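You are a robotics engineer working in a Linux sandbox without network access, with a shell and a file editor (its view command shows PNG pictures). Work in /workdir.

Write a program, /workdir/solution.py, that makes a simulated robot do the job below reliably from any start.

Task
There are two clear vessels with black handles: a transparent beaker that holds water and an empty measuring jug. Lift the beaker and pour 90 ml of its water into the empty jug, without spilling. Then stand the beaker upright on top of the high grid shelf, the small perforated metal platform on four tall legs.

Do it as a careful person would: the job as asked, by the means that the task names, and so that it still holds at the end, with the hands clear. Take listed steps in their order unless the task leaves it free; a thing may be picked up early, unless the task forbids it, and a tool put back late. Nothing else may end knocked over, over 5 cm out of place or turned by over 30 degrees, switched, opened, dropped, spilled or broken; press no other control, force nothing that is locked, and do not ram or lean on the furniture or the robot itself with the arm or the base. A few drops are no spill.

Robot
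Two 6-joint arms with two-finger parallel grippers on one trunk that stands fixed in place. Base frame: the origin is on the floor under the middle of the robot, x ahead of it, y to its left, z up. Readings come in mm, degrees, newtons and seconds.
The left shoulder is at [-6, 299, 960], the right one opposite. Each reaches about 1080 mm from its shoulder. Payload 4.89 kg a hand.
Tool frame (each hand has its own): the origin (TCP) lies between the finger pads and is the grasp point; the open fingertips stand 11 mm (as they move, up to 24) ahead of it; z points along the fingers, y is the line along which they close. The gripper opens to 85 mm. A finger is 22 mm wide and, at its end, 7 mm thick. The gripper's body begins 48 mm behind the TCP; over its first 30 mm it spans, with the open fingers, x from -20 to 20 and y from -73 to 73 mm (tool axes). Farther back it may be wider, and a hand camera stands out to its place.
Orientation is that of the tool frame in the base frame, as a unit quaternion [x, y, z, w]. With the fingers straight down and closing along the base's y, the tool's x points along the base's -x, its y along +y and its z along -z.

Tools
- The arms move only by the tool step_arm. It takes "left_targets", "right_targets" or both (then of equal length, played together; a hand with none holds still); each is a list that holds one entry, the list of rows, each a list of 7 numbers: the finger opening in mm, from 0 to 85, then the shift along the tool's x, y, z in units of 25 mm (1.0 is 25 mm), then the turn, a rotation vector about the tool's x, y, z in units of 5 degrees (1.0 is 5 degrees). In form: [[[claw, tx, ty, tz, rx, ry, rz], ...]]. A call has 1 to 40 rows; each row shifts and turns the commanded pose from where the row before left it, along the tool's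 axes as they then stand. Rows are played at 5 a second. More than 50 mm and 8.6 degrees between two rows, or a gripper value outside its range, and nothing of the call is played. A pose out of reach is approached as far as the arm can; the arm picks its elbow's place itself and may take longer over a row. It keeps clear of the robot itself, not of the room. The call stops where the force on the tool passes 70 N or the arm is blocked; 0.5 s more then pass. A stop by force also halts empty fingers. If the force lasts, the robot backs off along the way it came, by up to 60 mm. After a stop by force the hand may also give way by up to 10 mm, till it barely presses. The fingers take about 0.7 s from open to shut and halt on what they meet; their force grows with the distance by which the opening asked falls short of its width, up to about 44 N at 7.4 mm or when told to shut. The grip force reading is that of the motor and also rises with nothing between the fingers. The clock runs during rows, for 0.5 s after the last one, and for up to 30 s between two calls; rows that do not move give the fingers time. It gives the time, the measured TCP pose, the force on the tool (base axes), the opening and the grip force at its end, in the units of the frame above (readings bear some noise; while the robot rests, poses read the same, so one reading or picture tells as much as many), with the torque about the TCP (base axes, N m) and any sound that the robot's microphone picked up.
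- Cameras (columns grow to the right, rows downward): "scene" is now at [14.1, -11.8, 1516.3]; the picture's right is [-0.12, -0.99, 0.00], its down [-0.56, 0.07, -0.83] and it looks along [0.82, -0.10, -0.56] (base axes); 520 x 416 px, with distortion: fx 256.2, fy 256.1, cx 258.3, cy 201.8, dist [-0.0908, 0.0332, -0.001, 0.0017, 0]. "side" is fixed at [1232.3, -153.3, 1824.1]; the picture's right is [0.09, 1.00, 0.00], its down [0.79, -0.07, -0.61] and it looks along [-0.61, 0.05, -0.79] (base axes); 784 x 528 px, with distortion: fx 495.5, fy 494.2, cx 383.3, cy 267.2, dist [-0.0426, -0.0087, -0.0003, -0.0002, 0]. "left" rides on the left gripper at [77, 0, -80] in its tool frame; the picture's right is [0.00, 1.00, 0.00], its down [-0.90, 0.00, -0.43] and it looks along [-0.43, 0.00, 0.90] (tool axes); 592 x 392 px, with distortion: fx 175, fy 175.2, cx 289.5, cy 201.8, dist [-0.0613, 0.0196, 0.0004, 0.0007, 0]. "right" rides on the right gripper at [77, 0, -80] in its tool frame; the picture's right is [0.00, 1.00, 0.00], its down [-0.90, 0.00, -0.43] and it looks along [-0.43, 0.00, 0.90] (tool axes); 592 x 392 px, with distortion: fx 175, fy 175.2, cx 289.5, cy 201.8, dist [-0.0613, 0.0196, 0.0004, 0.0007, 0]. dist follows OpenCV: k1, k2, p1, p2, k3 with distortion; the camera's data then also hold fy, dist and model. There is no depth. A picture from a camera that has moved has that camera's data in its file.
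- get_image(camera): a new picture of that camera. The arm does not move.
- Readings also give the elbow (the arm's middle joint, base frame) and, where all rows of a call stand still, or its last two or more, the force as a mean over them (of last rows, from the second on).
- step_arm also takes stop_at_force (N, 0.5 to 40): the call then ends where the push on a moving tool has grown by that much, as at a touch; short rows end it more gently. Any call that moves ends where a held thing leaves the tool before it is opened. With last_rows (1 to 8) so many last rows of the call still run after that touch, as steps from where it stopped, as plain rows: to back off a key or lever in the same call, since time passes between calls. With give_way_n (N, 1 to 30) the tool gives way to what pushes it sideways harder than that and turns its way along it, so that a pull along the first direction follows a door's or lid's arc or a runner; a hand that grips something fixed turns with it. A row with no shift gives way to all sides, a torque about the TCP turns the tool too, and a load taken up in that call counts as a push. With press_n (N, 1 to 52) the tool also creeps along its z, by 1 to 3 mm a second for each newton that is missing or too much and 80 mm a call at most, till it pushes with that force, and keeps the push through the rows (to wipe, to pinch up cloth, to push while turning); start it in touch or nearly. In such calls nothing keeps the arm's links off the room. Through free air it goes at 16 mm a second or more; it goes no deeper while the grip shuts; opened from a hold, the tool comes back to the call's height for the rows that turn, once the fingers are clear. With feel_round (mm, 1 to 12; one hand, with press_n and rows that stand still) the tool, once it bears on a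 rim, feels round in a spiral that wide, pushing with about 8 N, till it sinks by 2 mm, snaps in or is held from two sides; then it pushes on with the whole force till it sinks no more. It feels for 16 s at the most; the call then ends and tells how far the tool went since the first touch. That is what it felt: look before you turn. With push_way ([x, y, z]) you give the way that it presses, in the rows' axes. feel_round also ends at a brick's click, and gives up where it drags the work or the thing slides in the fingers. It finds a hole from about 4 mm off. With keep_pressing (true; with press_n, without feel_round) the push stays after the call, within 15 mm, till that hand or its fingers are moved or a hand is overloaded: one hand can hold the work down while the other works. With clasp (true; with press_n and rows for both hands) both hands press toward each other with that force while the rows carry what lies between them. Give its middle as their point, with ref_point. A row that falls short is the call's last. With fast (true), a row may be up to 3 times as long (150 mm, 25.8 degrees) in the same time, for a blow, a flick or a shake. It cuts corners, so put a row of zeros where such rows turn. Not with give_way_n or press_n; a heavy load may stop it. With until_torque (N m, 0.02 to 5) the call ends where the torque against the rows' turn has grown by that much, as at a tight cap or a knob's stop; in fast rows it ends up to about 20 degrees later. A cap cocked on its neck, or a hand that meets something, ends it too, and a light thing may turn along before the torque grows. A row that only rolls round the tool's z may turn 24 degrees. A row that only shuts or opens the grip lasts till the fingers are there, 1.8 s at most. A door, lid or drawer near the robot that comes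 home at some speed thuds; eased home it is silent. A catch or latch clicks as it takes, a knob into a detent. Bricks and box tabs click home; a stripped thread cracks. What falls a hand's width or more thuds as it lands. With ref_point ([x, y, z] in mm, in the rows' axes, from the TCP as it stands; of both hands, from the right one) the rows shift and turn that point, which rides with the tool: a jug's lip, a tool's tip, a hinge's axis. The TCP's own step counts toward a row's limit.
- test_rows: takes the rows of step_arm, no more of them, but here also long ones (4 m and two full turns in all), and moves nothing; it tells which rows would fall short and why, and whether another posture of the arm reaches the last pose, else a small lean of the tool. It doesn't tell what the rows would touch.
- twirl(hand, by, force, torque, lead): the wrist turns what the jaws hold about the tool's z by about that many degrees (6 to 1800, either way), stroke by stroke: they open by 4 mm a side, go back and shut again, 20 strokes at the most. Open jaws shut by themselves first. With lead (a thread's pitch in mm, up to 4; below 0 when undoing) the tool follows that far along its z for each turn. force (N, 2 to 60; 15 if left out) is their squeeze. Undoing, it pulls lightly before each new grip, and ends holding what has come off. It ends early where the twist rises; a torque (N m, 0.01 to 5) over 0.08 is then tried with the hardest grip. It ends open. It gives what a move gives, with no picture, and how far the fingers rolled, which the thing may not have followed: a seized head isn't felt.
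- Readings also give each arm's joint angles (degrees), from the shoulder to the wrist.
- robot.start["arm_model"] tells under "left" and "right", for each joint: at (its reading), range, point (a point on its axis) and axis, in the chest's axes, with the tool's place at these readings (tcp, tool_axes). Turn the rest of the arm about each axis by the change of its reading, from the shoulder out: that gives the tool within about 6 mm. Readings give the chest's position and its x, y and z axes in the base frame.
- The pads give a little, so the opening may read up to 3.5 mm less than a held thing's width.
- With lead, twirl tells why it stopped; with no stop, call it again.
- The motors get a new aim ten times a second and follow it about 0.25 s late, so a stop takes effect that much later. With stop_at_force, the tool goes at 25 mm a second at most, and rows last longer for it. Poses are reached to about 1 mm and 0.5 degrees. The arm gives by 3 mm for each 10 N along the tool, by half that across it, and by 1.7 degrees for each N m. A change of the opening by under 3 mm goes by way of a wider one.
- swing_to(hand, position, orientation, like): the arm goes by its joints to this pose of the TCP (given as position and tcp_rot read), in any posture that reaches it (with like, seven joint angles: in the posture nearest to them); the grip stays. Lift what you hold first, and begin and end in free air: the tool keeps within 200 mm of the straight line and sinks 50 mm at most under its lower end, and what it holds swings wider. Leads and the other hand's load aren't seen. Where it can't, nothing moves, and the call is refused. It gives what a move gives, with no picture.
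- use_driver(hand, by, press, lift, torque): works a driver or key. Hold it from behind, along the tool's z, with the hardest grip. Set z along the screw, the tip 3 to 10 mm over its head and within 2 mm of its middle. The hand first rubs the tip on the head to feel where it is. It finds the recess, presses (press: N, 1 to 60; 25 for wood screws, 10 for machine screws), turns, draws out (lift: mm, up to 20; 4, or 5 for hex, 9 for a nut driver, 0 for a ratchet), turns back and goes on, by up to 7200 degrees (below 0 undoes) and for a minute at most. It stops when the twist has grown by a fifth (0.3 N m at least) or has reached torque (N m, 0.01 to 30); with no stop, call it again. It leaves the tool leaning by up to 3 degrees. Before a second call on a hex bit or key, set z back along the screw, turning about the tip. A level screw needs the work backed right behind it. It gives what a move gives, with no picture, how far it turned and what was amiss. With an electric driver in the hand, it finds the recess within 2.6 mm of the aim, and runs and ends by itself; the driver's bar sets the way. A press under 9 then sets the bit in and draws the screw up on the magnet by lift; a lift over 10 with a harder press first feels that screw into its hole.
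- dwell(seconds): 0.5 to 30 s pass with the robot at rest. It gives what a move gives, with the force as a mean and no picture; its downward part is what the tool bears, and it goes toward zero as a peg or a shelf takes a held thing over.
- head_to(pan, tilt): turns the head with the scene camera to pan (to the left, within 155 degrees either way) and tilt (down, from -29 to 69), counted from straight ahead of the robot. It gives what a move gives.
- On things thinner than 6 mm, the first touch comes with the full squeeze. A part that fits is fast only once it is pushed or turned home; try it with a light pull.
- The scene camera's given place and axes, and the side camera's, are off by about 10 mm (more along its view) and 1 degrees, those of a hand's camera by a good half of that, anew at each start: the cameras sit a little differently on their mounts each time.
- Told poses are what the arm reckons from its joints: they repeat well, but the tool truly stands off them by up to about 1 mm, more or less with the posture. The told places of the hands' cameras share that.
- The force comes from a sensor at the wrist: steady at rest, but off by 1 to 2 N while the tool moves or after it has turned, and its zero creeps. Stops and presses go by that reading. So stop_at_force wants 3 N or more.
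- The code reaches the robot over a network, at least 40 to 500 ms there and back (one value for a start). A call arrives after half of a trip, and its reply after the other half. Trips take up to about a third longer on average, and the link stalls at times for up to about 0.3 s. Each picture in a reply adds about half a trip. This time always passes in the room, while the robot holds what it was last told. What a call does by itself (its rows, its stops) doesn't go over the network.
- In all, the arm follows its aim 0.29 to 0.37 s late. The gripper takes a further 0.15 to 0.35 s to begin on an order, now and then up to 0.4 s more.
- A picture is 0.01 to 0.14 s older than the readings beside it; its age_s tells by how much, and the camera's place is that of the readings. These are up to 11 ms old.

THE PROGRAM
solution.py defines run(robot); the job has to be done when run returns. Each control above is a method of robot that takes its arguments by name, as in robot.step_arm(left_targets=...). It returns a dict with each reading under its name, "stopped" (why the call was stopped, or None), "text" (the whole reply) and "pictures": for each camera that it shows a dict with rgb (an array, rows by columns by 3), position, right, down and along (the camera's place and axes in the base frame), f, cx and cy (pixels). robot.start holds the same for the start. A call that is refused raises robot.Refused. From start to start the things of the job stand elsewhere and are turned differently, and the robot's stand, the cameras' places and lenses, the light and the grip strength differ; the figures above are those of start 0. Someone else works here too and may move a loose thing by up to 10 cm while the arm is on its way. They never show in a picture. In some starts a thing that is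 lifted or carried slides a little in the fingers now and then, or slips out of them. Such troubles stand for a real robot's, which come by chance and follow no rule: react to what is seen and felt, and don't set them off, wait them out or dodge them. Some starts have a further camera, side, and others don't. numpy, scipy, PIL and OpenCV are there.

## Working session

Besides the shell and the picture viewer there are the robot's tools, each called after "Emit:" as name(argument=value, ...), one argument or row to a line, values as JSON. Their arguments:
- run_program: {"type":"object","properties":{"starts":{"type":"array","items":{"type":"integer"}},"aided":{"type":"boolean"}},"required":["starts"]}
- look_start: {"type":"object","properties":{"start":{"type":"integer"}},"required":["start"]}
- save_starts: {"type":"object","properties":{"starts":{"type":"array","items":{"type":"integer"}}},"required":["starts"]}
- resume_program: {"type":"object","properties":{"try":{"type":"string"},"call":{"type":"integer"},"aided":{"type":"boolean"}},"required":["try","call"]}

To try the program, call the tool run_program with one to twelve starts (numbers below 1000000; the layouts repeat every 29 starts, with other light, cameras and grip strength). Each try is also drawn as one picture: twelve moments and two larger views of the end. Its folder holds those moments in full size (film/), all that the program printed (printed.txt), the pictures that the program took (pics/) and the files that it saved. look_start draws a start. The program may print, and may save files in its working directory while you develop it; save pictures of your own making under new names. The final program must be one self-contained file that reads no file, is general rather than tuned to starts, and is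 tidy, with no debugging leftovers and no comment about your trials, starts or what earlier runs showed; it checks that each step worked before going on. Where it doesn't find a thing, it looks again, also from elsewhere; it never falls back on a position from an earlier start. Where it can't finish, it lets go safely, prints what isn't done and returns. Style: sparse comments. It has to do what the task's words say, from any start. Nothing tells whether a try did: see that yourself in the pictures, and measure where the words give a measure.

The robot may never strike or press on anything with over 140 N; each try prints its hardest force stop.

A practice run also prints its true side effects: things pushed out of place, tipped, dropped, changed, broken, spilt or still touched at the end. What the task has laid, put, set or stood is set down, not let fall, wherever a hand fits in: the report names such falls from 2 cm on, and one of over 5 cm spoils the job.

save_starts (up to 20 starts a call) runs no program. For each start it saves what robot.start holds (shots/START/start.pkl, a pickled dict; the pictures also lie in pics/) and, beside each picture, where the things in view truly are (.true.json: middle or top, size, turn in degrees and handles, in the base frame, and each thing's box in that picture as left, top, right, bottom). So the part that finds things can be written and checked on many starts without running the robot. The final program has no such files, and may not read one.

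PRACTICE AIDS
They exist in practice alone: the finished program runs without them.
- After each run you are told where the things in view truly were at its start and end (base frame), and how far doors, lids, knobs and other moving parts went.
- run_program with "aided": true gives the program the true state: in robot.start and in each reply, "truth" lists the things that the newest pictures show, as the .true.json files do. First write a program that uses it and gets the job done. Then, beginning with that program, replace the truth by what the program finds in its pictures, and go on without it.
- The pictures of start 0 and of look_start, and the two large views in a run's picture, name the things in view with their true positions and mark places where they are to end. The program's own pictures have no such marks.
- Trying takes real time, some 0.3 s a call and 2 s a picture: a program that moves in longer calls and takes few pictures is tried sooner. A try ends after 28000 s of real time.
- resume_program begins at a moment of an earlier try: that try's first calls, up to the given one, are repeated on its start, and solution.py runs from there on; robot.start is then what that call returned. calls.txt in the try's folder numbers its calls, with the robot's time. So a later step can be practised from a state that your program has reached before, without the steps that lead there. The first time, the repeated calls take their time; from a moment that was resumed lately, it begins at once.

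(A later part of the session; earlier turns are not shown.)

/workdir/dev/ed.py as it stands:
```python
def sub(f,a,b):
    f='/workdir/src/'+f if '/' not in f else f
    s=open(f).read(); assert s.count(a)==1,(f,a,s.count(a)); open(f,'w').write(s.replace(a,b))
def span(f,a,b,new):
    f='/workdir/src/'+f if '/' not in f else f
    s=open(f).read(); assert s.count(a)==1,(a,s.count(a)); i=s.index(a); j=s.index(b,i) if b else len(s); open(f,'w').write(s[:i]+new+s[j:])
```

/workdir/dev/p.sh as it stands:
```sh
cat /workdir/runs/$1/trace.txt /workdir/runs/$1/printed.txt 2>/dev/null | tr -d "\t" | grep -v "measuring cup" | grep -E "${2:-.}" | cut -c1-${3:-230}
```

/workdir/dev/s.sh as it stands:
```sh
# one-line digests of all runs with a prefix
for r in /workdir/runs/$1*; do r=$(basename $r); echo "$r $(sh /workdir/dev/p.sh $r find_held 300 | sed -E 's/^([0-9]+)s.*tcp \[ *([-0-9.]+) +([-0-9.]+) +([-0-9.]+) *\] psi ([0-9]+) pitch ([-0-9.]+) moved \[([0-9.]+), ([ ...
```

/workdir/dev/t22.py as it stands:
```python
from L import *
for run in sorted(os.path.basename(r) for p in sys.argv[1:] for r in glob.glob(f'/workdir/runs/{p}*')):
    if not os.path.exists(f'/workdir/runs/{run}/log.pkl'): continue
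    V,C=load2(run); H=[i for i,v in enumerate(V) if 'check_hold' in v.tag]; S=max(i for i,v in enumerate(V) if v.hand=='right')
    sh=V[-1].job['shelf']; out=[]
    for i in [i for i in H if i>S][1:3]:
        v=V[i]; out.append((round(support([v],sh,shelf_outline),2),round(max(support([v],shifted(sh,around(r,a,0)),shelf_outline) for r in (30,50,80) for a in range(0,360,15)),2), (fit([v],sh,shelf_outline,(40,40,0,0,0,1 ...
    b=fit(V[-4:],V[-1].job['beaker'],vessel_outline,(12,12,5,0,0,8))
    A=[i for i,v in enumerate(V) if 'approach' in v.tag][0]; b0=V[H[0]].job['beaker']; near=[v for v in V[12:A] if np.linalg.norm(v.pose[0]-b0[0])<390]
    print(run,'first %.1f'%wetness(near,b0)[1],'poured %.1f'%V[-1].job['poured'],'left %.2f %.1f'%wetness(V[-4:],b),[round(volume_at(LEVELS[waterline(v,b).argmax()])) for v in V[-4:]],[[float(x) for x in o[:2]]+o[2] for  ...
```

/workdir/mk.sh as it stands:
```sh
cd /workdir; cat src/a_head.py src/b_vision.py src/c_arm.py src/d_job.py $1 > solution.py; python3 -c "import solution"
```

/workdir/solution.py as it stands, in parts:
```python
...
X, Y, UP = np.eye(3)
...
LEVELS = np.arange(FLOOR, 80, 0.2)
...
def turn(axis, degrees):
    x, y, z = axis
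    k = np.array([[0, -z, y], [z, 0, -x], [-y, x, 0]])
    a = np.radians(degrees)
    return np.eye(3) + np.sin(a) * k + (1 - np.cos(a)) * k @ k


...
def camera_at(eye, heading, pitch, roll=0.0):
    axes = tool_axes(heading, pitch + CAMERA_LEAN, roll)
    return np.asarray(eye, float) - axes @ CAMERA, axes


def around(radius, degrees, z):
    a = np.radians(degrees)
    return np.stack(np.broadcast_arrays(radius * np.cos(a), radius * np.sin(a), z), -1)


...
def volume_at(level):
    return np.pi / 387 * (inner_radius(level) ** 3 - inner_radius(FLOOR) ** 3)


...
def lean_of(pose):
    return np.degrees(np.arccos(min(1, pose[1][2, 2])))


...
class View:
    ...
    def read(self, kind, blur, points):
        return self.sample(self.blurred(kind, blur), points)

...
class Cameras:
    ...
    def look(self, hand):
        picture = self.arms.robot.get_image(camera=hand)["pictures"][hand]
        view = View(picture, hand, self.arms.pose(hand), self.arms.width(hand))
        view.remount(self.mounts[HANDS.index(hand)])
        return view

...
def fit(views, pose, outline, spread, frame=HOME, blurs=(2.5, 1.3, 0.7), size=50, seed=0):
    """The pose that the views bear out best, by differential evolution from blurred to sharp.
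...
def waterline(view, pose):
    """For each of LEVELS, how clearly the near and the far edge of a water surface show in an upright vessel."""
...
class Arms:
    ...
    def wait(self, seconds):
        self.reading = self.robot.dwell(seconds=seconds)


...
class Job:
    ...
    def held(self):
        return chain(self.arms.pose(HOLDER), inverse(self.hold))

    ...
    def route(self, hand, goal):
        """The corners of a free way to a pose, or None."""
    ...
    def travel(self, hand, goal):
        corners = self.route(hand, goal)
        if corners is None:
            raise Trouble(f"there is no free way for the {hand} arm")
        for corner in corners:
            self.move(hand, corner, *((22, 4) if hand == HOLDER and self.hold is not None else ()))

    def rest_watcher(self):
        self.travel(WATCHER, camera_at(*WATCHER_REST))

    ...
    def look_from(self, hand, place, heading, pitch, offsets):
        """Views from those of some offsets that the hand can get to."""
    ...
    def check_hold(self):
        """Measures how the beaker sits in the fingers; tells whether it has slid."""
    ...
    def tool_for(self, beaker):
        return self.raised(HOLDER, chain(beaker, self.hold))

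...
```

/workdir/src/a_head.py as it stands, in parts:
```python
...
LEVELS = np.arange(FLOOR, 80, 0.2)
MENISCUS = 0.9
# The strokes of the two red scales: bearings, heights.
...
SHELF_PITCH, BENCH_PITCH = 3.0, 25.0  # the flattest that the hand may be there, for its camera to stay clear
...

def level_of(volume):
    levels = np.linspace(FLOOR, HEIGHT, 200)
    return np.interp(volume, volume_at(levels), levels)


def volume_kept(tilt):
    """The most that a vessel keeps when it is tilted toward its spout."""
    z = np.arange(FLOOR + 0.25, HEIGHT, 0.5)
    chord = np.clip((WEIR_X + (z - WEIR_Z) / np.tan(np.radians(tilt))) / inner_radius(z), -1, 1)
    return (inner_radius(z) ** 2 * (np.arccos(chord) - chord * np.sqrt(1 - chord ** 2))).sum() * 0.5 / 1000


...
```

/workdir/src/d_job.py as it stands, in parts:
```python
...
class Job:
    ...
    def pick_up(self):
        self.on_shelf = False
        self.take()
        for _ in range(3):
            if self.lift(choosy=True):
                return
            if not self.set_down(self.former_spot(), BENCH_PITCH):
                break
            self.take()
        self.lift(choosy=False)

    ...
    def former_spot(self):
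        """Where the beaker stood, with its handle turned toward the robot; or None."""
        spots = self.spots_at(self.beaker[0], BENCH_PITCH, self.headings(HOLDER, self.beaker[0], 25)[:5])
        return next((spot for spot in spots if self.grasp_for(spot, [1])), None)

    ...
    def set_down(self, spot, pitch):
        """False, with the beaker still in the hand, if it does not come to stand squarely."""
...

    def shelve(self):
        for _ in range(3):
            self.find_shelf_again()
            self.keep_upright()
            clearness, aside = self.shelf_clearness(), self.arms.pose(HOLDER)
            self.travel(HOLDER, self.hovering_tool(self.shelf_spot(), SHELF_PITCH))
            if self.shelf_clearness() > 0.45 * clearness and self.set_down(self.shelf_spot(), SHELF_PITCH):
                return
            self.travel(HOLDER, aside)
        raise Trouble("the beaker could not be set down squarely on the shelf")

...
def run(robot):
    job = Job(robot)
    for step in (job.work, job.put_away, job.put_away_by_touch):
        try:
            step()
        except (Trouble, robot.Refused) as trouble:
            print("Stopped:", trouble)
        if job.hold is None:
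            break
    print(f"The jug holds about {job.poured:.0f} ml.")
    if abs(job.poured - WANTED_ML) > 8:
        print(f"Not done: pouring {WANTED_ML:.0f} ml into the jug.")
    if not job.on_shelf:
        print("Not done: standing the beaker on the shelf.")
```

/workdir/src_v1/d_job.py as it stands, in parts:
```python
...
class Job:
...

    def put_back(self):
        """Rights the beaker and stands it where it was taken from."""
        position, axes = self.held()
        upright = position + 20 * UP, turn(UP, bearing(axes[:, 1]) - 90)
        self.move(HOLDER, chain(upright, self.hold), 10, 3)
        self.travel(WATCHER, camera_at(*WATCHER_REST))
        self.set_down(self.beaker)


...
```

Emit:
run_program(
  starts=[227,228,229,230,231,5003],
)

```text
start 227: the program ran to its end; ended at 279 s after 121 calls; force stops 0; side effects: none; picture: runs/031_start227/film.png
truly, at the start (base frame, mm): transparent beaker middle [943.0, -81.0, 946.0], turned -113.0 degrees; cloudy measuring jug middle [791.0, 281.0, 915.0], turned -100.0 degrees; high grid shelf top [631.0, -302.0, 1041.0], turned 0.0 degrees; measuring cup middle [691.0, 83.0, 877.0], turned 103.0 degrees
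truly, at the end (base frame, mm): transparent beaker middle [636.0, -294.0, 1096.0], turned -120.0 degrees; cloudy measuring jug middle [791.0, 281.0, 915.0], turned -100.0 degrees; high grid shelf top [631.0, -302.0, 1041.0], turned 0.0 degrees
truly, parts that move: wax paper box lid turns from 0 (shut) to 130 (open) degrees: 18.6 at the start, 18.6 to 18.6 on the way, 18.6 at the end; upright clamp handle slides from 0 (shut) to -43 (open) mm: 0 at the start, 0 to 0 on the way, 0 at the end; upright clamp screw turns from 0 (shut) to 3700 (open) degrees: 7.3 at the start, 7.3 to 7.3 on the way, 7.3 at the end; upright clamp pad slides from -58 (shut) to 42 (open) mm: 0.1 at the start, 0.1 to 0.1 on the way, 0.1 at the end
88.18753826030547 True True

start 228: the program ran to its end; ended at 285 s after 120 calls; force stops 0; side effects: none; picture: runs/031_start228/film.png
truly, at the start (base frame, mm): transparent beaker middle [943.0, -131.0, 946.0], turned -113.0 degrees; cloudy measuring jug middle [770.0, 225.0, 915.0], turned -169.0 degrees; high grid shelf top [631.0, -352.0, 1041.0], turned 0.0 degrees
truly, at the end (base frame, mm): transparent beaker middle [637.0, -340.0, 1096.0], turned -121.0 degrees; cloudy measuring jug middle [770.0, 225.0, 915.0], turned -169.0 degrees; high grid shelf top [631.0, -352.0, 1041.0], turned 0.0 degrees
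truly, parts that move: wax paper box lid turns from 0 (shut) to 130 (open) degrees: 18.6 at the start, 18.6 to 18.6 on the way, 18.6 at the end; upright clamp handle slides from 0 (shut) to -43 (open) mm: 0 at the start, 0 to 0 on the way, 0 at the end; upright clamp screw turns from 0 (shut) to 3700 (open) degrees: 7.3 at the start, 7.3 to 7.3 on the way, 7.3 at the end; upright clamp pad slides from -58 (shut) to 42 (open) mm: 0.1 at the start, 0.1 to 0.1 on the way, 0.1 at the end
92.77399333013979 True True

start 229: the program ran to its end; ended at 295 s after 122 calls; force stops 0; side effects: none; picture: runs/031_start229/film.png
truly, at the start (base frame, mm): transparent beaker middle [943.0, -131.0, 946.0], turned -113.0 degrees; cloudy measuring jug middle [697.0, 222.0, 915.0], turned 178.0 degrees; high grid shelf top [631.0, -352.0, 1041.0], turned 0.0 degrees
truly, at the end (base frame, mm): transparent beaker middle [636.0, -335.0, 1096.0], turned -117.0 degrees; cloudy measuring jug middle [697.0, 222.0, 915.0], turned 178.0 degrees; high grid shelf top [631.0, -352.0, 1041.0], turned 0.0 degrees
truly, parts that move: wax paper box lid turns from 0 (shut) to 130 (open) degrees: 18.6 at the start, 18.6 to 18.6 on the way, 18.6 at the end; upright clamp handle slides from 0 (shut) to -43 (open) mm: 0 at the start, 0 to 0 on the way, 0 at the end; upright clamp screw turns from 0 (shut) to 3700 (open) degrees: 7.3 at the start, 7.3 to 7.3 on the way, 7.3 at the end; upright clamp pad slides from -58 (shut) to 42 (open) mm: 0.1 at the start, 0.1 to 0.1 on the way, 0.1 at the end
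90.47799580585608 True True

start 230: the program ran to its end; ended at 283 s after 120 calls; force stops 0; side effects: none; picture: runs/031_start230/film.png
truly, at the start (base frame, mm): transparent beaker middle [943.0, -131.0, 946.0], turned -113.0 degrees; cloudy measuring jug middle [712.0, 279.0, 915.0], turned -5.0 degrees; high grid shelf top [631.0, -352.0, 1041.0], turned 0.0 degrees
truly, at the end (base frame, mm): transparent beaker middle [637.0, -341.0, 1096.0], turned -120.0 degrees; cloudy measuring jug middle [712.0, 279.0, 915.0], turned -5.0 degrees; high grid shelf top [631.0, -352.0, 1041.0], turned 0.0 degrees
truly, parts that move: wax paper box lid turns from 0 (shut) to 130 (open) degrees: 18.6 at the start, 18.6 to 18.6 on the way, 18.6 at the end; upright clamp handle slides from 0 (shut) to -43 (open) mm: 0 at the start, 0 to 0 on the way, 0 at the end; upright clamp screw turns from 0 (shut) to 3700 (open) degrees: 7.3 at the start, 7.3 to 7.3 on the way, 7.3 at the end; upright clamp pad slides from -58 (shut) to 42 (open) mm: 0.1 at the start, 0.1 to 0.1 on the way, 0.1 at the end
92.77399333013979 True True

start 231: the program ran to its end; ended at 318 s after 121 calls; force stops 0; side effects: none; picture: runs/031_start231/film.png
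truly, at the start (base frame, mm): transparent beaker middle [943.0, -131.0, 946.0], turned -113.0 degrees; cloudy measuring jug middle [594.0, 248.0, 915.0], turned -98.0 degrees; high grid shelf top [631.0, -352.0, 1041.0], turned 0.0 degrees
truly, at the end (base frame, mm): transparent beaker middle [636.0, -340.0, 1096.0], turned -121.0 degrees; cloudy measuring jug middle [594.0, 248.0, 915.0], turned -98.0 degrees; high grid shelf top [631.0, -352.0, 1041.0], turned 0.0 degrees
truly, parts that move: wax paper box lid turns from 0 (shut) to 130 (open) degrees: 18.6 at the start, 18.6 to 18.6 on the way, 18.6 at the end; upright clamp handle slides from 0 (shut) to -43 (open) mm: 0 at the start, 0 to 0 on the way, 0 at the end; upright clamp screw turns from 0 (shut) to 3700 (open) degrees: 7.3 at the start, 7.3 to 7.3 on the way, 7.3 at the end; upright clamp pad slides from -58 (shut) to 42 (open) mm: 0.1 at the start, 0.1 to 0.1 on the way, 0.1 at the end
89.33207495397298 True True

start 5003: the program ran to its end; ended at 302 s after 120 calls; force stops 0; side effects: none; picture: runs/031_start5003/film.png
truly, at the start (base frame, mm): transparent beaker middle [943.0, -181.0, 946.0], turned -113.0 degrees; cloudy measuring jug middle [679.0, 159.0, 915.0], turned -3.0 degrees; high grid shelf top [631.0, -402.0, 1041.0], turned 0.0 degrees
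truly, at the end (base frame, mm): transparent beaker middle [636.0, -390.0, 1096.0], turned -123.0 degrees; cloudy measuring jug middle [679.0, 159.0, 915.0], turned -3.0 degrees; high grid shelf top [631.0, -402.0, 1041.0], turned 0.0 degrees
truly, parts that move: wax paper box lid turns from 0 (shut) to 130 (open) degrees: 18.6 at the start, 18.6 to 18.6 on the way, 18.6 at the end; upright clamp handle slides from 0 (shut) to -43 (open) mm: 0 at the start, 0 to 0 on the way, 0 at the end; upright clamp screw turns from 0 (shut) to 3700 (open) degrees: 7.3 at the start, 7.3 to 7.3 on the way, 7.3 at the end; upright clamp pad slides from -58 (shut) to 42 (open) mm: 0.1 at the start, 0.1 to 0.1 on the way, 0.1 at the end
91.62530165242214 True True
```

```bash
cd /workdir && sh dev/s.sh 030;  sh dev/s.sh 031; cd dev; python3 t22.py 030 | cut -c1-60; python3 t22.py 031 | cut -c1-60
```

```text
030_start221 [#1 x-0 z84 psi63 p37] [#6 x-2 z85 psi64 p34] [#13 x-5 z88 psi64 p31]  ml: 0.06 327.2ml,0.76 49.0ml,0.75 75.7ml,0.74 90.5ml, shelf 0.31 0.32  red 0.25
030_start222 [#1 x-1 z83 psi63 p36] [#14 x-2 z84 psi63 p32] [#15 x-4 z87 psi62 p24] [#17 x-5 z88 psi62 p21]  ml: 0.29 464.2ml,0.74 39.2ml,0.76 80.2ml,0.78 89.3ml, shelf 0.36 0.36  red 0.17
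030_start223 [#1 x-2 z82 psi63 p36]  ml: 0.27 476.7ml,0.57 50.1ml,0.58 75.7ml,0.53 89.3ml, shelf 0.32 0.32  red 0.25
030_start224 [#1 x-1 z82 psi63 p37] [#3 x-2 z84 psi63 p33] [#4 x-3 z85 psi62 p24] [#6 x-5 z88 psi62 p17] [#15 x-7 z90 psi63 p13] [#16 x-7 z89 psi63 p10]  ml: 0.13 470.4ml,0.53 41.4ml,0.59 75.7ml,0.50 93.9ml, shelf 0.34 0.34  red 0.18
030_start225 [#1 x-0 z83 psi63 p37] [#14 x-1 z84 psi63 p34]  ml: 0.25 473.6ml,0.56 43.5ml,0.73 76.8ml,0.70 91.6ml, shelf 0.35 0.35  red 0.21
030_start226 [#1 x-5 z90 psi70 p22] [#3 x-5 z89 psi65 p18] [#4 x-6 z90 psi65 p16] [#13 x-7 z88 psi65 p9]  ml: 0.28 470.4ml,0.62 41.4ml,0.76 75.7ml,0.76 89.3ml, shelf 0.34 0.35  red 0.24
031_start227 [#1 x-1 z83 psi64 p37] [#2 x-3 z86 psi66 p24] [#4 x-3 z87 psi65 p20]  ml: 0.20 433.3ml,0.65 44.6ml,0.70 74.6ml,0.69 89.3ml, shelf 0.38 0.39  red 0.23
031_start228 [#1 x-1 z83 psi63 p37]  ml: 0.29 462.6ml,0.60 44.6ml,0.58 74.6ml,0.57 92.8ml, shelf 0.35 0.35  red 0.22
031_start229 [#1 x-3 z88 psi65 p30] [#2 x-5 z90 psi67 p24] [#14 x-6 z89 psi64 p11] [#15 x-6 z88 psi64 p9]  ml: 0.17 445.6ml,0.60 46.8ml,0.61 75.7ml,0.62 91.6ml, shelf 0.35 0.35  red 0.22
031_start230 [#1 x-2 z83 psi63 p37] [#4 x-2 z82 psi63 p34] [#13 x-4 z84 psi63 p32] [#14 x-5 z86 psi63 p30]  ml: 0.29 464.2ml,0.49 44.6ml,0.54 77.9ml,0.47 92.8ml, shelf 0.32 0.32  red 0.16
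49s #16 look_closely[, left, [1117.7 -227.4  968.8], -41.47] -> [None, []]
49s #16 look_closely[, left, [1117.7 -227.4  968.8], -71.47] -> [None, []]
49s #16 look_closely[, left, [1117.7 -227.4  968.8], -11.47] -> [None, []]
031_start231 [#1 x-1 z83 psi64 p37] [#3 x-2 z83 psi63 p32] [#4 x-2 z83 psi62 p29] [#14 x-3 z84 psi63 p27]  ml: 0.22 484.6ml,0.65 42.4ml,0.66 74.6ml,0.63 89.3ml, shelf 0.32 0.33  red 0.17
031_start5003 [#1 x-0 z82 psi63 p37]  ml: 0.07 18.8ml,0.79 42.4ml,0.82 75.7ml,0.79 92.8ml, shelf 0.34 0.34  red 0.21
030_start221 first 148.3 poured 90.5 left 0.73 64.5 [61, 70,
030_start222 first 149.6 poured 88.2 left 0.65 64.5 [69, 67,
030_start223 first 149.6 poured 89.3 left 0.54 65.6 [61, 481
030_start224 first 150.8 poured 92.8 left 0.56 60.0 [57, 58,
030_start225 first 149.6 poured 90.5 left 0.63 63.4 [63, 215
030_start226 first 149.6 poured 89.3 left 0.69 62.2 [64, 70,
031_start227 first 150.8 poured 88.2 left 0.75 68.9 [66, 76,
031_start228 first 149.6 poured 92.8 left 0.76 63.4 [62, 64,
031_start229 first 148.3 poured 90.5 left 0.62 64.5 [63, 70,
031_start230 first 149.6 poured 92.8 left 0.79 63.4 [66, 61,
031_start231 first 149.6 poured 89.3 left 0.67 66.7 [63, 66,
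031_start5003 first 148.3 poured 91.6 left 0.74 58.9 [56, 61
```

```bash
cd /workdir && cp solution.py dev/solution_031.py && cat > dev/tail_vol.py <<'E'


def _measure(self, tag):
    self.rest_watcher()
    want = np.array([720., 60., 1150.]), turn(UP, -90)
    for _ in range(2):
        self.poured, keep = 0, self.poured
        self.check_hold(); self.poured = keep
        self.travel(HOLDER, self.tool_for(want))
    self.arms.wait(6.0)
    p = self.held(); views = []; low = []
    views = self.look_from(WATCHER, p[0], 30, 18, ((-250, 0, 280), (-200, 80, 210), (-200, -80, 210)))
    for facing in (15, 30, 45):
        goal = camera_at(p[0] + around(-195, facing, 150), facing, 14)
        if self.route(WATCHER, goal):
            self.travel(WATCHER, goal); low.append(self.cameras.look(WATCHER))
    out = []
    for v in low:
        q = fit(views + [v], p, vessel_outline, (4, 4, 4, 2, 2, 4), size=90)
        q = fit(views + [v], q, vessel_outline, (1.5, 1.5, 1.5, 1, 1, 1), blurs=(.7, .7), size=90)
        w = waterline(v, q); out.append(f'{volume_at(LEVELS[w.argmax()]):.1f}({w.max():.2f} lean {lean_of(q):.1f})')
    print('VOL', tag, f'jug {self.poured:.1f} first {self.at_first:.1f} beaker', *out)
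    self.rest_watcher()
_pour = Job.pour
def _p(self):
    _measure(self, 'before')
    _pour(self)
    _measure(self, 'after')
Job.pour = _p
E
cat dev/tail.py >> dev/tail_vol.py; sh mk.sh dev/tail_vol.py
```

```text
(no output)
```

Emit:
run_program(
  starts=[209,210,214,228],
  aided=true,
)

```text
start 209: the program ran to its end; ended at 400 s after 157 calls; force stops 0; side effects: none; picture: runs/032_start209/film.png
truly, at the start (base frame, mm): transparent beaker middle [943.0, -131.0, 946.0], turned -113.0 degrees; cloudy measuring jug middle [778.0, 231.0, 915.0], turned -125.0 degrees; high grid shelf top [631.0, -352.0, 1041.0], turned 0.0 degrees
truly, at the end (base frame, mm): transparent beaker middle [636.0, -342.0, 1096.0], turned -121.0 degrees; cloudy measuring jug middle [778.0, 231.0, 915.0], turned -125.0 degrees; high grid shelf top [631.0, -352.0, 1041.0], turned 0.0 degrees
truly, parts that move: wax paper box lid turns from 0 (shut) to 130 (open) degrees: 18.6 at the start, 18.6 to 18.6 on the way, 18.6 at the end; upright clamp handle slides from 0 (shut) to -43 (open) mm: 0 at the start, 0 to 0 on the way, 0 at the end; upright clamp screw turns from 0 (shut) to 3700 (open) degrees: 7.3 at the start, 7.3 to 7.3 on the way, 7.3 at the end; upright clamp pad slides from -58 (shut) to 42 (open) mm: 0.1 at the start, 0.1 to 0.1 on the way, 0.1 at the end
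91.62530165242214 True True

start 210: the program ran to its end; ended at 368 s after 157 calls; force stops 0; side effects: none; picture: runs/032_start210/film.png
truly, at the start (base frame, mm): transparent beaker middle [943.0, -81.0, 946.0], turned -113.0 degrees; cloudy measuring jug middle [691.0, 327.0, 915.0], turned 2.0 degrees; high grid shelf top [631.0, -302.0, 1041.0], turned 0.0 degrees
truly, at the end (base frame, mm): transparent beaker middle [637.0, -293.0, 1096.0], turned -119.0 degrees; cloudy measuring jug middle [691.0, 327.0, 915.0], turned 2.0 degrees; high grid shelf top [631.0, -302.0, 1041.0], turned 0.0 degrees
truly, parts that move: wax paper box lid turns from 0 (shut) to 130 (open) degrees: 18.6 at the start, 18.6 to 18.6 on the way, 18.6 at the end; upright clamp handle slides from 0 (shut) to -43 (open) mm: 0 at the start, 0 to 0 on the way, 0 at the end; upright clamp screw turns from 0 (shut) to 3700 (open) degrees: 7.3 at the start, 7.3 to 7.3 on the way, 7.3 at the end; upright clamp pad slides from -58 (shut) to 42 (open) mm: 0.1 at the start, 0.1 to 0.1 on the way, 0.1 at the end
92.77399333013979 True True

start 214: the program ran to its end; ended at 406 s after 157 calls; force stops 0; side effects: none; picture: runs/032_start214/film.png
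truly, at the start (base frame, mm): transparent beaker middle [943.0, -181.0, 946.0], turned -113.0 degrees; cloudy measuring jug middle [670.0, 145.0, 915.0], turned 5.0 degrees; high grid shelf top [631.0, -402.0, 1041.0], turned 0.0 degrees
truly, at the end (base frame, mm): transparent beaker middle [636.0, -393.0, 1096.0], turned -122.0 degrees; cloudy measuring jug middle [670.0, 145.0, 915.0], turned 5.0 degrees; high grid shelf top [631.0, -402.0, 1041.0], turned 0.0 degrees
truly, parts that move: wax paper box lid turns from 0 (shut) to 130 (open) degrees: 18.6 at the start, 18.6 to 18.6 on the way, 18.6 at the end; upright clamp handle slides from 0 (shut) to -43 (open) mm: 0 at the start, 0 to 0 on the way, 0 at the end; upright clamp screw turns from 0 (shut) to 3700 (open) degrees: 7.3 at the start, 7.3 to 7.3 on the way, 7.3 at the end; upright clamp pad slides from -58 (shut) to 42 (open) mm: 0.1 at the start, 0.1 to 0.1 on the way, 0.1 at the end
92.77399333013979 True True

start 228: the program ran to its end; ended at 372 s after 158 calls; force stops 0; side effects: none; picture: runs/032_start228/film.png
truly, at the start (base frame, mm): transparent beaker middle [943.0, -131.0, 946.0], turned -113.0 degrees; cloudy measuring jug middle [770.0, 225.0, 915.0], turned -169.0 degrees; high grid shelf top [631.0, -352.0, 1041.0], turned 0.0 degrees
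truly, at the end (base frame, mm): transparent beaker middle [634.0, -343.0, 1096.0], turned -119.0 degrees; cloudy measuring jug middle [770.0, 225.0, 915.0], turned -169.0 degrees; high grid shelf top [631.0, -352.0, 1041.0], turned 0.0 degrees
truly, parts that move: wax paper box lid turns from 0 (shut) to 130 (open) degrees: 18.6 at the start, 18.6 to 18.6 on the way, 18.6 at the end; upright clamp handle slides from 0 (shut) to -43 (open) mm: 0 at the start, 0 to 0 on the way, 0 at the end; upright clamp screw turns from 0 (shut) to 3700 (open) degrees: 7.3 at the start, 7.3 to 7.3 on the way, 7.3 at the end; upright clamp pad slides from -58 (shut) to 42 (open) mm: 0.1 at the start, 0.1 to 0.1 on the way, 0.1 at the end
89.33207495397298 True True
```

```bash
cd /workdir && sh mk.sh dev/tail.py; grep -h -E 'VOL|Stop|Error' runs/032*/trace.txt
```

```text
VOL before jug 0.0 first 149.6 beaker 376.3(0.21 lean 0.2) 150.8(0.27 lean 0.2) 148.3(0.21 lean 0.1)
VOL after jug 91.6 first 149.6 beaker 5.2(0.24 lean 0.0) 479.9(0.24 lean 0.2) 58.9(0.36 lean 0.2)
VOL before jug 0.0 first 148.3 beaker 6.2(0.33 lean 0.3) 149.6(0.44 lean 0.1) 145.9(0.21 lean 0.4)
VOL after jug 92.8 first 148.3 beaker 7.3(0.37 lean 0.2) 62.2(0.49 lean 0.1) 61.1(0.37 lean 0.3)
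VOL before jug 0.0 first 149.6 beaker 5.2(0.27 lean 0.4) 150.8(0.28 lean 0.4) 155.7(0.68 lean 0.4)
VOL after jug 92.8 first 149.6 beaker 4.1(0.28 lean 0.2) 60.0(0.26 lean 0.2) 55.6(0.68 lean 0.3)
VOL before jug 0.0 first 150.8 beaker 5.2(0.27 lean 0.3) 476.7(0.18 lean 0.2) 149.6(0.32 lean 0.2)
VOL after jug 89.3 first 150.8 beaker 5.2(0.29 lean 0.7) 478.3(0.23 lean 0.8) 66.7(0.42 lean 0.6)
```

```bash
cd /workdir && python3 - <<'E'
import sys; sys.path.insert(0,'dev')
from ed import *
sub('src/a_head.py','MENISCUS = 0.9','MENISCUS = 1.2')
f='src/d_job.py'
sub(f,'''            if not self.set_down(self.former_spot(), BENCH_PITCH):
''','''            if not self.put_back():
''')
sub(f,'''    def shelve(self):
''','''    def put_back(self):
        spot = self.former_spot()
        return spot is not None and self.set_down(spot, BENCH_PITCH)

    def shelve(self):
''')
sub(f,'''    for step in (job.work, job.put_away, job.put_away_by_touch):
        try:
            step()
        except (Trouble, robot.Refused) as trouble:
''','''    for step in (job.work, job.put_away, job.put_away_by_touch, job.put_back):
        try:
            step()
        except Exception as trouble:
''')
sub(f,'''        print("Not done: standing the beaker on the shelf.")
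''','''        print("Not done: standing the beaker on the shelf.")
    if job.hold is not None:
        print("Not done: letting go of the beaker, for want of a safe place.")
''')
E
sh mk.sh; python3 -m pyflakes solution.py 2>&1 | head; python3 - <<'E'
import ast,re
s=open('/workdir/solution.py').read(); t=ast.parse(s)
names=set()
for n in ast.walk(t):
    if isinstance(n,(ast.FunctionDef,ast.ClassDef)): names.add(n.name)
    if isinstance(n,ast.alias): names.add(n.asname or n.name)
    if isinstance(n,ast.Name) and isinstance(n.ctx,ast.Store): names.add(n.id)
    if isinstance(n,ast.Attribute) and isinstance(n.ctx,ast.Store): names.add(n.attr)
print([n for n in names if len(re.findall(r'\b'+n+r'\b',s))<2])
for f in ast.walk(t):
    if isinstance(f,ast.FunctionDef):
        used={n.id for n in ast.walk(f) if isinstance(n,ast.Name) and isinstance(n.ctx,ast.Load)}
        st={n.id for n in ast.walk(f) if isinstance(n,ast.Name) and isinstance(n.ctx,ast.Store)}|{a.arg for a in f.args.args}
        if st-used-{'_'}: print(f.name,st-used-{'_'})
E
sh mk.sh dev/tail.py; cd dev; python3 ksim.py '[2,5]' 0 0 3; python3 ksim.py '[2]' 0 0 14; python3 ksim.py '[2]' B 0
```

```text
python3.13: No module named pyflakes
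['level_of', 'run']
2 [636. 292.] 113s puts 1 arms 138(survey) conv 169(look_fr) elbow 30(survey) fold 51(check_h) jug 55(approac) rate -13(survey) shelf 62(let_go) | Stopped: the beaker can't be made out in the fingers Stopped: the beaker can't be made out in the fingers  0 ml. Not done: pouring 90 ml into the jug. Not done: standing the beaker on the shelf. 
5 [696. 177.] 113s puts 1 arms 102(put_awa) conv 119(look_fr) elbow 13(look_fr) fold 55(check_h) jug 31(take) rate -14(approac) shelf 62(let_go) | Stopped: the beaker can't be made out in the fingers Stopped: the beaker can't be made out in the fingers  0 ml. Not done: pouring 90 ml into the jug. Not done: standing the beaker on the shelf. 
2 [636. 292.] 212s puts 1 arms 48(right_b) conv 107(set_up) elbow 29(look_fr) fold 42(look_fr) jug 22(right_b) lip -42 rate -13(survey) shelf 62(let_go) | Stopped: the beaker can't be made out in the fingers Stopped: the beaker can't be made out in the fingers  90 ml. Not done: standing the beaker on the shelf. 
2 [636. 292.] 266s puts 2 arms 48(right_b) conv 107(set_up) elbow 29(look_fr) fold 42(look_fr) jug 22(right_b) lip -42 rate -13(survey) shelf 62(let_go) |  90 ml. 
```

Emit:
run_program(
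  starts=[10457,23981,38112,47020,59333,61874],
)

```text
start 10457: the program ran to its end; ended at 293 s after 120 calls; force stops 0; side effects: none; picture: runs/033_start10457/film.png
truly, at the start (base frame, mm): transparent beaker middle [943.0, -181.0, 946.0], turned -113.0 degrees; cloudy measuring jug middle [604.0, 173.0, 915.0], turned -89.0 degrees; high grid shelf top [631.0, -402.0, 1041.0], turned 0.0 degrees
truly, at the end (base frame, mm): transparent beaker middle [637.0, -391.0, 1096.0], turned -122.0 degrees; cloudy measuring jug middle [604.0, 173.0, 915.0], turned -89.0 degrees; high grid shelf top [631.0, -402.0, 1041.0], turned 0.0 degrees
truly, parts that move: wax paper box lid turns from 0 (shut) to 130 (open) degrees: 18.6 at the start, 18.6 to 18.6 on the way, 18.6 at the end; upright clamp handle slides from 0 (shut) to -43 (open) mm: 0 at the start, 0 to 0 on the way, 0 at the end; upright clamp screw turns from 0 (shut) to 3700 (open) degrees: 7.3 at the start, 7.3 to 7.3 on the way, 7.3 at the end; upright clamp pad slides from -58 (shut) to 42 (open) mm: 0.1 at the start, 0.1 to 0.1 on the way, 0.1 at the end
90.47799580585608 True True

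start 23981: the program ran to its end; ended at 316 s after 120 calls; force stops 0; side effects: none; picture: runs/033_start23981/film.png
truly, at the start (base frame, mm): transparent beaker middle [943.0, -131.0, 946.0], turned -113.0 degrees; cloudy measuring jug middle [712.0, 279.0, 915.0], turned -5.0 degrees; high grid shelf top [631.0, -352.0, 1041.0], turned 0.0 degrees
truly, at the end (base frame, mm): transparent beaker middle [637.0, -338.0, 1096.0], turned -121.0 degrees; cloudy measuring jug middle [712.0, 279.0, 915.0], turned -5.0 degrees; high grid shelf top [631.0, -352.0, 1041.0], turned 0.0 degrees
truly, parts that move: wax paper box lid turns from 0 (shut) to 130 (open) degrees: 18.6 at the start, 18.6 to 18.6 on the way, 18.6 at the end; upright clamp handle slides from 0 (shut) to -43 (open) mm: 0 at the start, 0 to 0 on the way, 0 at the end; upright clamp screw turns from 0 (shut) to 3700 (open) degrees: 7.3 at the start, 7.3 to 7.3 on the way, 7.3 at the end; upright clamp pad slides from -58 (shut) to 42 (open) mm: 0.1 at the start, 0.1 to 0.1 on the way, 0.1 at the end
90.47799580585608 True True

start 38112: the program ran to its end; ended at 258 s after 120 calls; force stops 0; side effects: none; picture: runs/033_start38112/film.png
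truly, at the start (base frame, mm): transparent beaker middle [943.0, -131.0, 946.0], turned -113.0 degrees; cloudy measuring jug middle [778.0, 231.0, 915.0], turned -125.0 degrees; high grid shelf top [631.0, -352.0, 1041.0], turned 0.0 degrees
truly, at the end (base frame, mm): transparent beaker middle [638.0, -340.0, 1096.0], turned -120.0 degrees; cloudy measuring jug middle [778.0, 231.0, 915.0], turned -125.0 degrees; high grid shelf top [631.0, -352.0, 1041.0], turned 0.0 degrees
truly, parts that move: wax paper box lid turns from 0 (shut) to 130 (open) degrees: 18.6 at the start, 18.6 to 18.6 on the way, 18.6 at the end; upright clamp handle slides from 0 (shut) to -43 (open) mm: 0 at the start, 0 to 0 on the way, 0 at the end; upright clamp screw turns from 0 (shut) to 3700 (open) degrees: 7.3 at the start, 7.3 to 7.3 on the way, 7.3 at the end; upright clamp pad slides from -58 (shut) to 42 (open) mm: 0.1 at the start, 0.1 to 0.1 on the way, 0.1 at the end
92.77399333013979 True True

start 47020: the program ran to its end; ended at 292 s after 120 calls; force stops 0; side effects: none; picture: runs/033_start47020/film.png
truly, at the start (base frame, mm): transparent beaker middle [943.0, -181.0, 946.0], turned -113.0 degrees; cloudy measuring jug middle [670.0, 145.0, 915.0], turned 5.0 degrees; high grid shelf top [631.0, -402.0, 1041.0], turned 0.0 degrees
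truly, at the end (base frame, mm): transparent beaker middle [636.0, -390.0, 1096.0], turned -121.0 degrees; cloudy measuring jug middle [670.0, 145.0, 915.0], turned 5.0 degrees; high grid shelf top [631.0, -402.0, 1041.0], turned 0.0 degrees
truly, parts that move: wax paper box lid turns from 0 (shut) to 130 (open) degrees: 18.6 at the start, 18.6 to 18.6 on the way, 18.6 at the end; upright clamp handle slides from 0 (shut) to -43 (open) mm: 0 at the start, 0 to 0 on the way, 0 at the end; upright clamp screw turns from 0 (shut) to 3700 (open) degrees: 7.3 at the start, 7.3 to 7.3 on the way, 7.3 at the end; upright clamp pad slides from -58 (shut) to 42 (open) mm: 0.1 at the start, 0.1 to 0.1 on the way, 0.1 at the end
91.62530165242214 True True

start 59333: the program ran to its end; ended at 296 s after 121 calls; force stops 0; side effects: none; picture: runs/033_start59333/film.png
truly, at the start (base frame, mm): transparent beaker middle [943.0, -131.0, 946.0], turned -113.0 degrees; cloudy measuring jug middle [594.0, 248.0, 915.0], turned -98.0 degrees; high grid shelf top [631.0, -352.0, 1041.0], turned 0.0 degrees
truly, at the end (base frame, mm): transparent beaker middle [636.0, -340.0, 1096.0], turned -121.0 degrees; cloudy measuring jug middle [594.0, 248.0, 915.0], turned -98.0 degrees; high grid shelf top [631.0, -352.0, 1041.0], turned 0.0 degrees
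truly, parts that move: wax paper box lid turns from 0 (shut) to 130 (open) degrees: 18.6 at the start, 18.6 to 18.6 on the way, 18.6 at the end; upright clamp handle slides from 0 (shut) to -43 (open) mm: 0 at the start, 0 to 0 on the way, 0 at the end; upright clamp screw turns from 0 (shut) to 3700 (open) degrees: 7.3 at the start, 7.3 to 7.3 on the way, 7.3 at the end; upright clamp pad slides from -58 (shut) to 42 (open) mm: 0.1 at the start, 0.1 to 0.1 on the way, 0.1 at the end
92.77399333013979 True True

start 61874: the program ran to its end; ended at 280 s after 120 calls; force stops 0; side effects: none; picture: runs/033_start61874/film.png
truly, at the start (base frame, mm): transparent beaker middle [943.0, -181.0, 946.0], turned -113.0 degrees; cloudy measuring jug middle [604.0, 173.0, 915.0], turned -89.0 degrees; high grid shelf top [631.0, -402.0, 1041.0], turned 0.0 degrees
truly, at the end (base frame, mm): transparent beaker middle [638.0, -390.0, 1096.0], turned -122.0 degrees; cloudy measuring jug middle [604.0, 173.0, 915.0], turned -89.0 degrees; high grid shelf top [631.0, -402.0, 1041.0], turned 0.0 degrees
truly, parts that move: wax paper box lid turns from 0 (shut) to 130 (open) degrees: 18.6 at the start, 18.6 to 18.6 on the way, 18.6 at the end; upright clamp handle slides from 0 (shut) to -43 (open) mm: 0 at the start, 0 to 0 on the way, 0 at the end; upright clamp screw turns from 0 (shut) to 3700 (open) degrees: 7.3 at the start, 7.3 to 7.3 on the way, 7.3 at the end; upright clamp pad slides from -58 (shut) to 42 (open) mm: 0.1 at the start, 0.1 to 0.1 on the way, 0.1 at the end
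92.77399333013979 True True
```

Emit:
run_program(
  starts=[172905,284116,395327,406538,517749,628950],
)

```text
start 172905: the program ran to its end; ended at 287 s after 121 calls; force stops 0; side effects: none; picture: runs/034_start172905/film.png
truly, at the start (base frame, mm): transparent beaker middle [943.0, -81.0, 946.0], turned -113.0 degrees; cloudy measuring jug middle [691.0, 327.0, 915.0], turned 2.0 degrees; high grid shelf top [631.0, -302.0, 1041.0], turned 0.0 degrees; measuring cup middle [691.0, 83.0, 877.0], turned 103.0 degrees
truly, at the end (base frame, mm): transparent beaker middle [638.0, -290.0, 1096.0], turned -118.0 degrees; cloudy measuring jug middle [691.0, 327.0, 915.0], turned 2.0 degrees; high grid shelf top [631.0, -302.0, 1041.0], turned 0.0 degrees
truly, parts that move: wax paper box lid turns from 0 (shut) to 130 (open) degrees: 18.6 at the start, 18.6 to 18.6 on the way, 18.6 at the end; upright clamp handle slides from 0 (shut) to -43 (open) mm: 0 at the start, 0 to 0 on the way, 0 at the end; upright clamp screw turns from 0 (shut) to 3700 (open) degrees: 7.3 at the start, 7.3 to 7.3 on the way, 7.3 at the end; upright clamp pad slides from -58 (shut) to 42 (open) mm: 0.1 at the start, 0.1 to 0.1 on the way, 0.1 at the end
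93.92407167547607 True True

start 284116: the program ran to its end; ended at 321 s after 120 calls; force stops 0; side effects: none; picture: runs/034_start284116/film.png
truly, at the start (base frame, mm): transparent beaker middle [943.0, -131.0, 946.0], turned -113.0 degrees; cloudy measuring jug middle [762.0, 274.0, 915.0], turned 180.0 degrees; high grid shelf top [631.0, -352.0, 1041.0], turned 0.0 degrees
truly, at the end (base frame, mm): transparent beaker middle [634.0, -339.0, 1096.0], turned -120.0 degrees; cloudy measuring jug middle [762.0, 274.0, 915.0], turned 180.0 degrees; high grid shelf top [631.0, -352.0, 1041.0], turned 0.0 degrees
truly, parts that move: wax paper box lid turns from 0 (shut) to 130 (open) degrees: 18.6 at the start, 18.6 to 18.6 on the way, 18.6 at the end; upright clamp handle slides from 0 (shut) to -43 (open) mm: 0 at the start, 0 to 0 on the way, 0 at the end; upright clamp screw turns from 0 (shut) to 3700 (open) degrees: 7.3 at the start, 7.3 to 7.3 on the way, 7.3 at the end; upright clamp pad slides from -58 (shut) to 42 (open) mm: 0.1 at the start, 0.1 to 0.1 on the way, 0.1 at the end
88.18753826030547 True True

start 395327: the program ran to its end; ended at 295 s after 121 calls; force stops 0; side effects: none; picture: runs/034_start395327/film.png
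truly, at the start (base frame, mm): transparent beaker middle [943.0, -131.0, 946.0], turned -113.0 degrees; cloudy measuring jug middle [594.0, 248.0, 915.0], turned -98.0 degrees; high grid shelf top [631.0, -352.0, 1041.0], turned 0.0 degrees
truly, at the end (base frame, mm): transparent beaker middle [637.0, -340.0, 1096.0], turned -120.0 degrees; cloudy measuring jug middle [594.0, 248.0, 915.0], turned -98.0 degrees; high grid shelf top [631.0, -352.0, 1041.0], turned 0.0 degrees
truly, parts that move: wax paper box lid turns from 0 (shut) to 130 (open) degrees: 18.6 at the start, 18.6 to 18.6 on the way, 18.6 at the end; upright clamp handle slides from 0 (shut) to -43 (open) mm: 0 at the start, 0 to 0 on the way, 0 at the end; upright clamp screw turns from 0 (shut) to 3700 (open) degrees: 7.3 at the start, 7.3 to 7.3 on the way, 7.3 at the end; upright clamp pad slides from -58 (shut) to 42 (open) mm: 0.1 at the start, 0.1 to 0.1 on the way, 0.1 at the end
91.62530165242214 True True

start 406538: the program ran to its end; ended at 289 s after 120 calls; force stops 0; side effects: none; picture: runs/034_start406538/film.png
truly, at the start (base frame, mm): transparent beaker middle [943.0, -81.0, 946.0], turned -113.0 degrees; cloudy measuring jug middle [666.0, 284.0, 915.0], turned -90.0 degrees; high grid shelf top [631.0, -302.0, 1041.0], turned 0.0 degrees
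truly, at the end (base frame, mm): transparent beaker middle [636.0, -291.0, 1096.0], turned -118.0 degrees; cloudy measuring jug middle [666.0, 284.0, 915.0], turned -90.0 degrees; high grid shelf top [631.0, -302.0, 1041.0], turned 0.0 degrees
truly, parts that move: wax paper box lid turns from 0 (shut) to 130 (open) degrees: 18.6 at the start, 18.6 to 18.6 on the way, 18.6 at the end; upright clamp handle slides from 0 (shut) to -43 (open) mm: 0 at the start, 0 to 0 on the way, 0 at the end; upright clamp screw turns from 0 (shut) to 3700 (open) degrees: 7.3 at the start, 7.3 to 7.3 on the way, 7.3 at the end; upright clamp pad slides from -58 (shut) to 42 (open) mm: 0.1 at the start, 0.1 to 0.1 on the way, 0.1 at the end
91.62530165242214 True True

start 517749: the program ran to its end; ended at 278 s after 120 calls; force stops 0; side effects: none; picture: runs/034_start517749/film.png
truly, at the start (base frame, mm): transparent beaker middle [943.0, -131.0, 946.0], turned -113.0 degrees; cloudy measuring jug middle [762.0, 239.0, 915.0], turned 172.0 degrees; high grid shelf top [631.0, -352.0, 1041.0], turned 0.0 degrees
truly, at the end (base frame, mm): transparent beaker middle [637.0, -343.0, 1096.0], turned -120.0 degrees; cloudy measuring jug middle [762.0, 239.0, 915.0], turned 171.0 degrees; high grid shelf top [631.0, -352.0, 1041.0], turned 0.0 degrees
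truly, parts that move: wax paper box lid turns from 0 (shut) to 130 (open) degrees: 18.6 at the start, 18.6 to 18.6 on the way, 18.6 at the end; upright clamp handle slides from 0 (shut) to -43 (open) mm: 0 at the start, 0 to 0 on the way, 0 at the end; upright clamp screw turns from 0 (shut) to 3700 (open) degrees: 7.3 at the start, 7.3 to 7.3 on the way, 7.3 at the end; upright clamp pad slides from -58 (shut) to 42 (open) mm: 0.1 at the start, 0.1 to 0.1 on the way, 0.1 at the end
90.47799580585608 True True

start 628950: the program ran to its end; ended at 276 s after 120 calls; force stops 0; side effects: none; picture: runs/034_start628950/film.png
truly, at the start (base frame, mm): transparent beaker middle [943.0, -131.0, 946.0], turned -113.0 degrees; cloudy measuring jug middle [712.0, 279.0, 915.0], turned -5.0 degrees; high grid shelf top [631.0, -352.0, 1041.0], turned 0.0 degrees
truly, at the end (base frame, mm): transparent beaker middle [637.0, -341.0, 1096.0], turned -121.0 degrees; cloudy measuring jug middle [712.0, 279.0, 915.0], turned -5.0 degrees; high grid shelf top [631.0, -352.0, 1041.0], turned 0.0 degrees
truly, parts that move: wax paper box lid turns from 0 (shut) to 130 (open) degrees: 18.6 at the start, 18.6 to 18.6 on the way, 18.6 at the end; upright clamp handle slides from 0 (shut) to -43 (open) mm: 0 at the start, 0 to 0 on the way, 0 at the end; upright clamp screw turns from 0 (shut) to 3700 (open) degrees: 7.3 at the start, 7.3 to 7.3 on the way, 7.3 at the end; upright clamp pad slides from -58 (shut) to 42 (open) mm: 0.1 at the start, 0.1 to 0.1 on the way, 0.1 at the end
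92.77399333013979 True True
```

```bash
cd /workdir && sh dev/s.sh 033;  sh dev/s.sh 034; cd dev; (python3 t22.py 033; python3 t22.py 034) | awk '{printf "%.0f/%.0f ", $3, $5+$8}'
```

```text
033_start10457 [#1 x-1 z83 psi63 p37]  ml: 0.12 413.5ml,0.75 44.6ml,0.76 77.9ml,0.71 91.6ml, shelf 0.32 0.32  red 0.21
033_start23981 [#1 x-1 z82 psi63 p37]  ml: 0.30 464.2ml,0.59 45.7ml,0.66 73.4ml,0.54 90.5ml, shelf 0.34 0.35  red 0.17
033_start38112 [#1 x-1 z83 psi62 p37] [#3 x-2 z83 psi63 p33] [#14 x-2 z84 psi63 p29]  ml: 0.09 404.5ml,0.71 42.4ml,0.79 77.9ml,0.80 92.8ml, shelf 0.36 0.38  red 0.18
033_start47020 [#1 x-3 z90 psi62 p34] [#2 x-3 z91 psi63 p30] [#6 x-4 z92 psi63 p25] [#13 x-4 z93 psi63 p23]  ml: 0.09 62.2ml,0.80 43.5ml,0.85 74.6ml,0.84 91.6ml, shelf 0.34 0.34  red 0.22
033_start59333 [#1 x-1 z83 psi63 p37]  ml: 0.27 479.9ml,0.64 42.4ml,0.60 79.1ml,0.58 92.8ml, shelf 0.34 0.34  red 0.23
033_start61874 [#1 x-1 z82 psi63 p37]  ml: 0.11 415.0ml,0.85 42.4ml,0.87 75.7ml,0.85 93.9ml, shelf 0.36 0.36  red 0.22
034_start172905 [#1 x-1 z83 psi63 p34] [#3 x-2 z83 psi63 p32]  ml: 0.18 273.1ml,0.53 44.6ml,0.59 75.7ml,0.54 93.9ml, shelf 0.37 0.37  red 0.19
034_start284116 [#1 x-2 z83 psi63 p37] [#2 x-3 z84 psi63 p31] [#4 x-4 z86 psi62 p24] [#5 x-5 z87 psi62 p20]  ml: 0.16 467.3ml,0.67 42.4ml,0.67 76.8ml,0.68 88.2ml, shelf 0.36 0.36  red 0.23
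034_start395327 [#1 x-1 z83 psi63 p37]  ml: 0.29 484.6ml,0.80 47.9ml,0.81 76.8ml,0.80 91.6ml, shelf 0.35 0.35  red 0.23
034_start406538 [#1 x-0 z83 psi63 p37]  ml: 0.15 481.5ml,0.74 46.8ml,0.77 76.8ml,0.76 91.6ml, shelf 0.36 0.36  red 0.16
034_start517749 [#1 x-0 z83 psi64 p37]  ml: 0.22 453.3ml,0.79 43.5ml,0.85 72.3ml,0.84 90.5ml, shelf 0.39 0.39  red 0.19
034_start628950 [#1 x-0 z82 psi63 p37]  ml: 0.34 468.9ml,0.55 42.4ml,0.67 76.8ml,0.58 92.8ml, shelf 0.36 0.35  red 0.15
147/150 147/148 147/148 146/152 147/152 147/146 147/151 148/147 146/150 146/146 147/149 146/148 
```

```bash
cd /workdir && python3 - <<'E'
import sys; sys.path.insert(0,'dev')
from ed import *
sub('src/a_head.py','MENISCUS = 1.2','MENISCUS = 1.1')
span('src/a_head.py','def level_of','def volume_kept','')
E
sh mk.sh dev/tail.py; grep -h MOVED runs/0*/trace.txt runs/0*/printed.txt 2>/dev/null | grep -v 'transp.*1096' | cut -c1-150 | head
```

```text
#32 MOVED cloudy measuring jug [679.0, 159.0, 915.0] -3.0 -> [628.0, 208.0, 915.0] -6.0
#50 MOVED cloudy measuring jug [691.0, 327.0, 915.0] 2.0 -> [735.0, 258.0, 915.0] 6.0
#2 MOVED measuring cup [691.0, 33.0, 877.0] 103.0 -> [828.0, 13.0, 882.0] 63.0
#2 MOVED measuring cup [828.0, 13.0, 882.0] 63.0 -> [821.0, 8.0, 875.0] 63.0
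#3 MOVED measuring cup [821.0, 8.0, 875.0] 63.0 -> [691.0, 33.0, 877.0] 103.0
#3 MOVED measuring cup [691.0, 33.0, 877.0] 103.0 -> [828.0, 13.0, 882.0] 63.0
#3 MOVED measuring cup [828.0, 13.0, 882.0] 63.0 -> [821.0, 8.0, 875.0] 63.0
#4 MOVED measuring cup [821.0, 8.0, 875.0] 63.0 -> [828.0, 13.0, 882.0] 63.0
#4 MOVED measuring cup [828.0, 13.0, 882.0] 63.0 -> [821.0, 8.0, 875.0] 63.0
#4 MOVED measuring cup [821.0, 8.0, 875.0] 63.0 -> [691.0, 33.0, 877.0] 103.0
```

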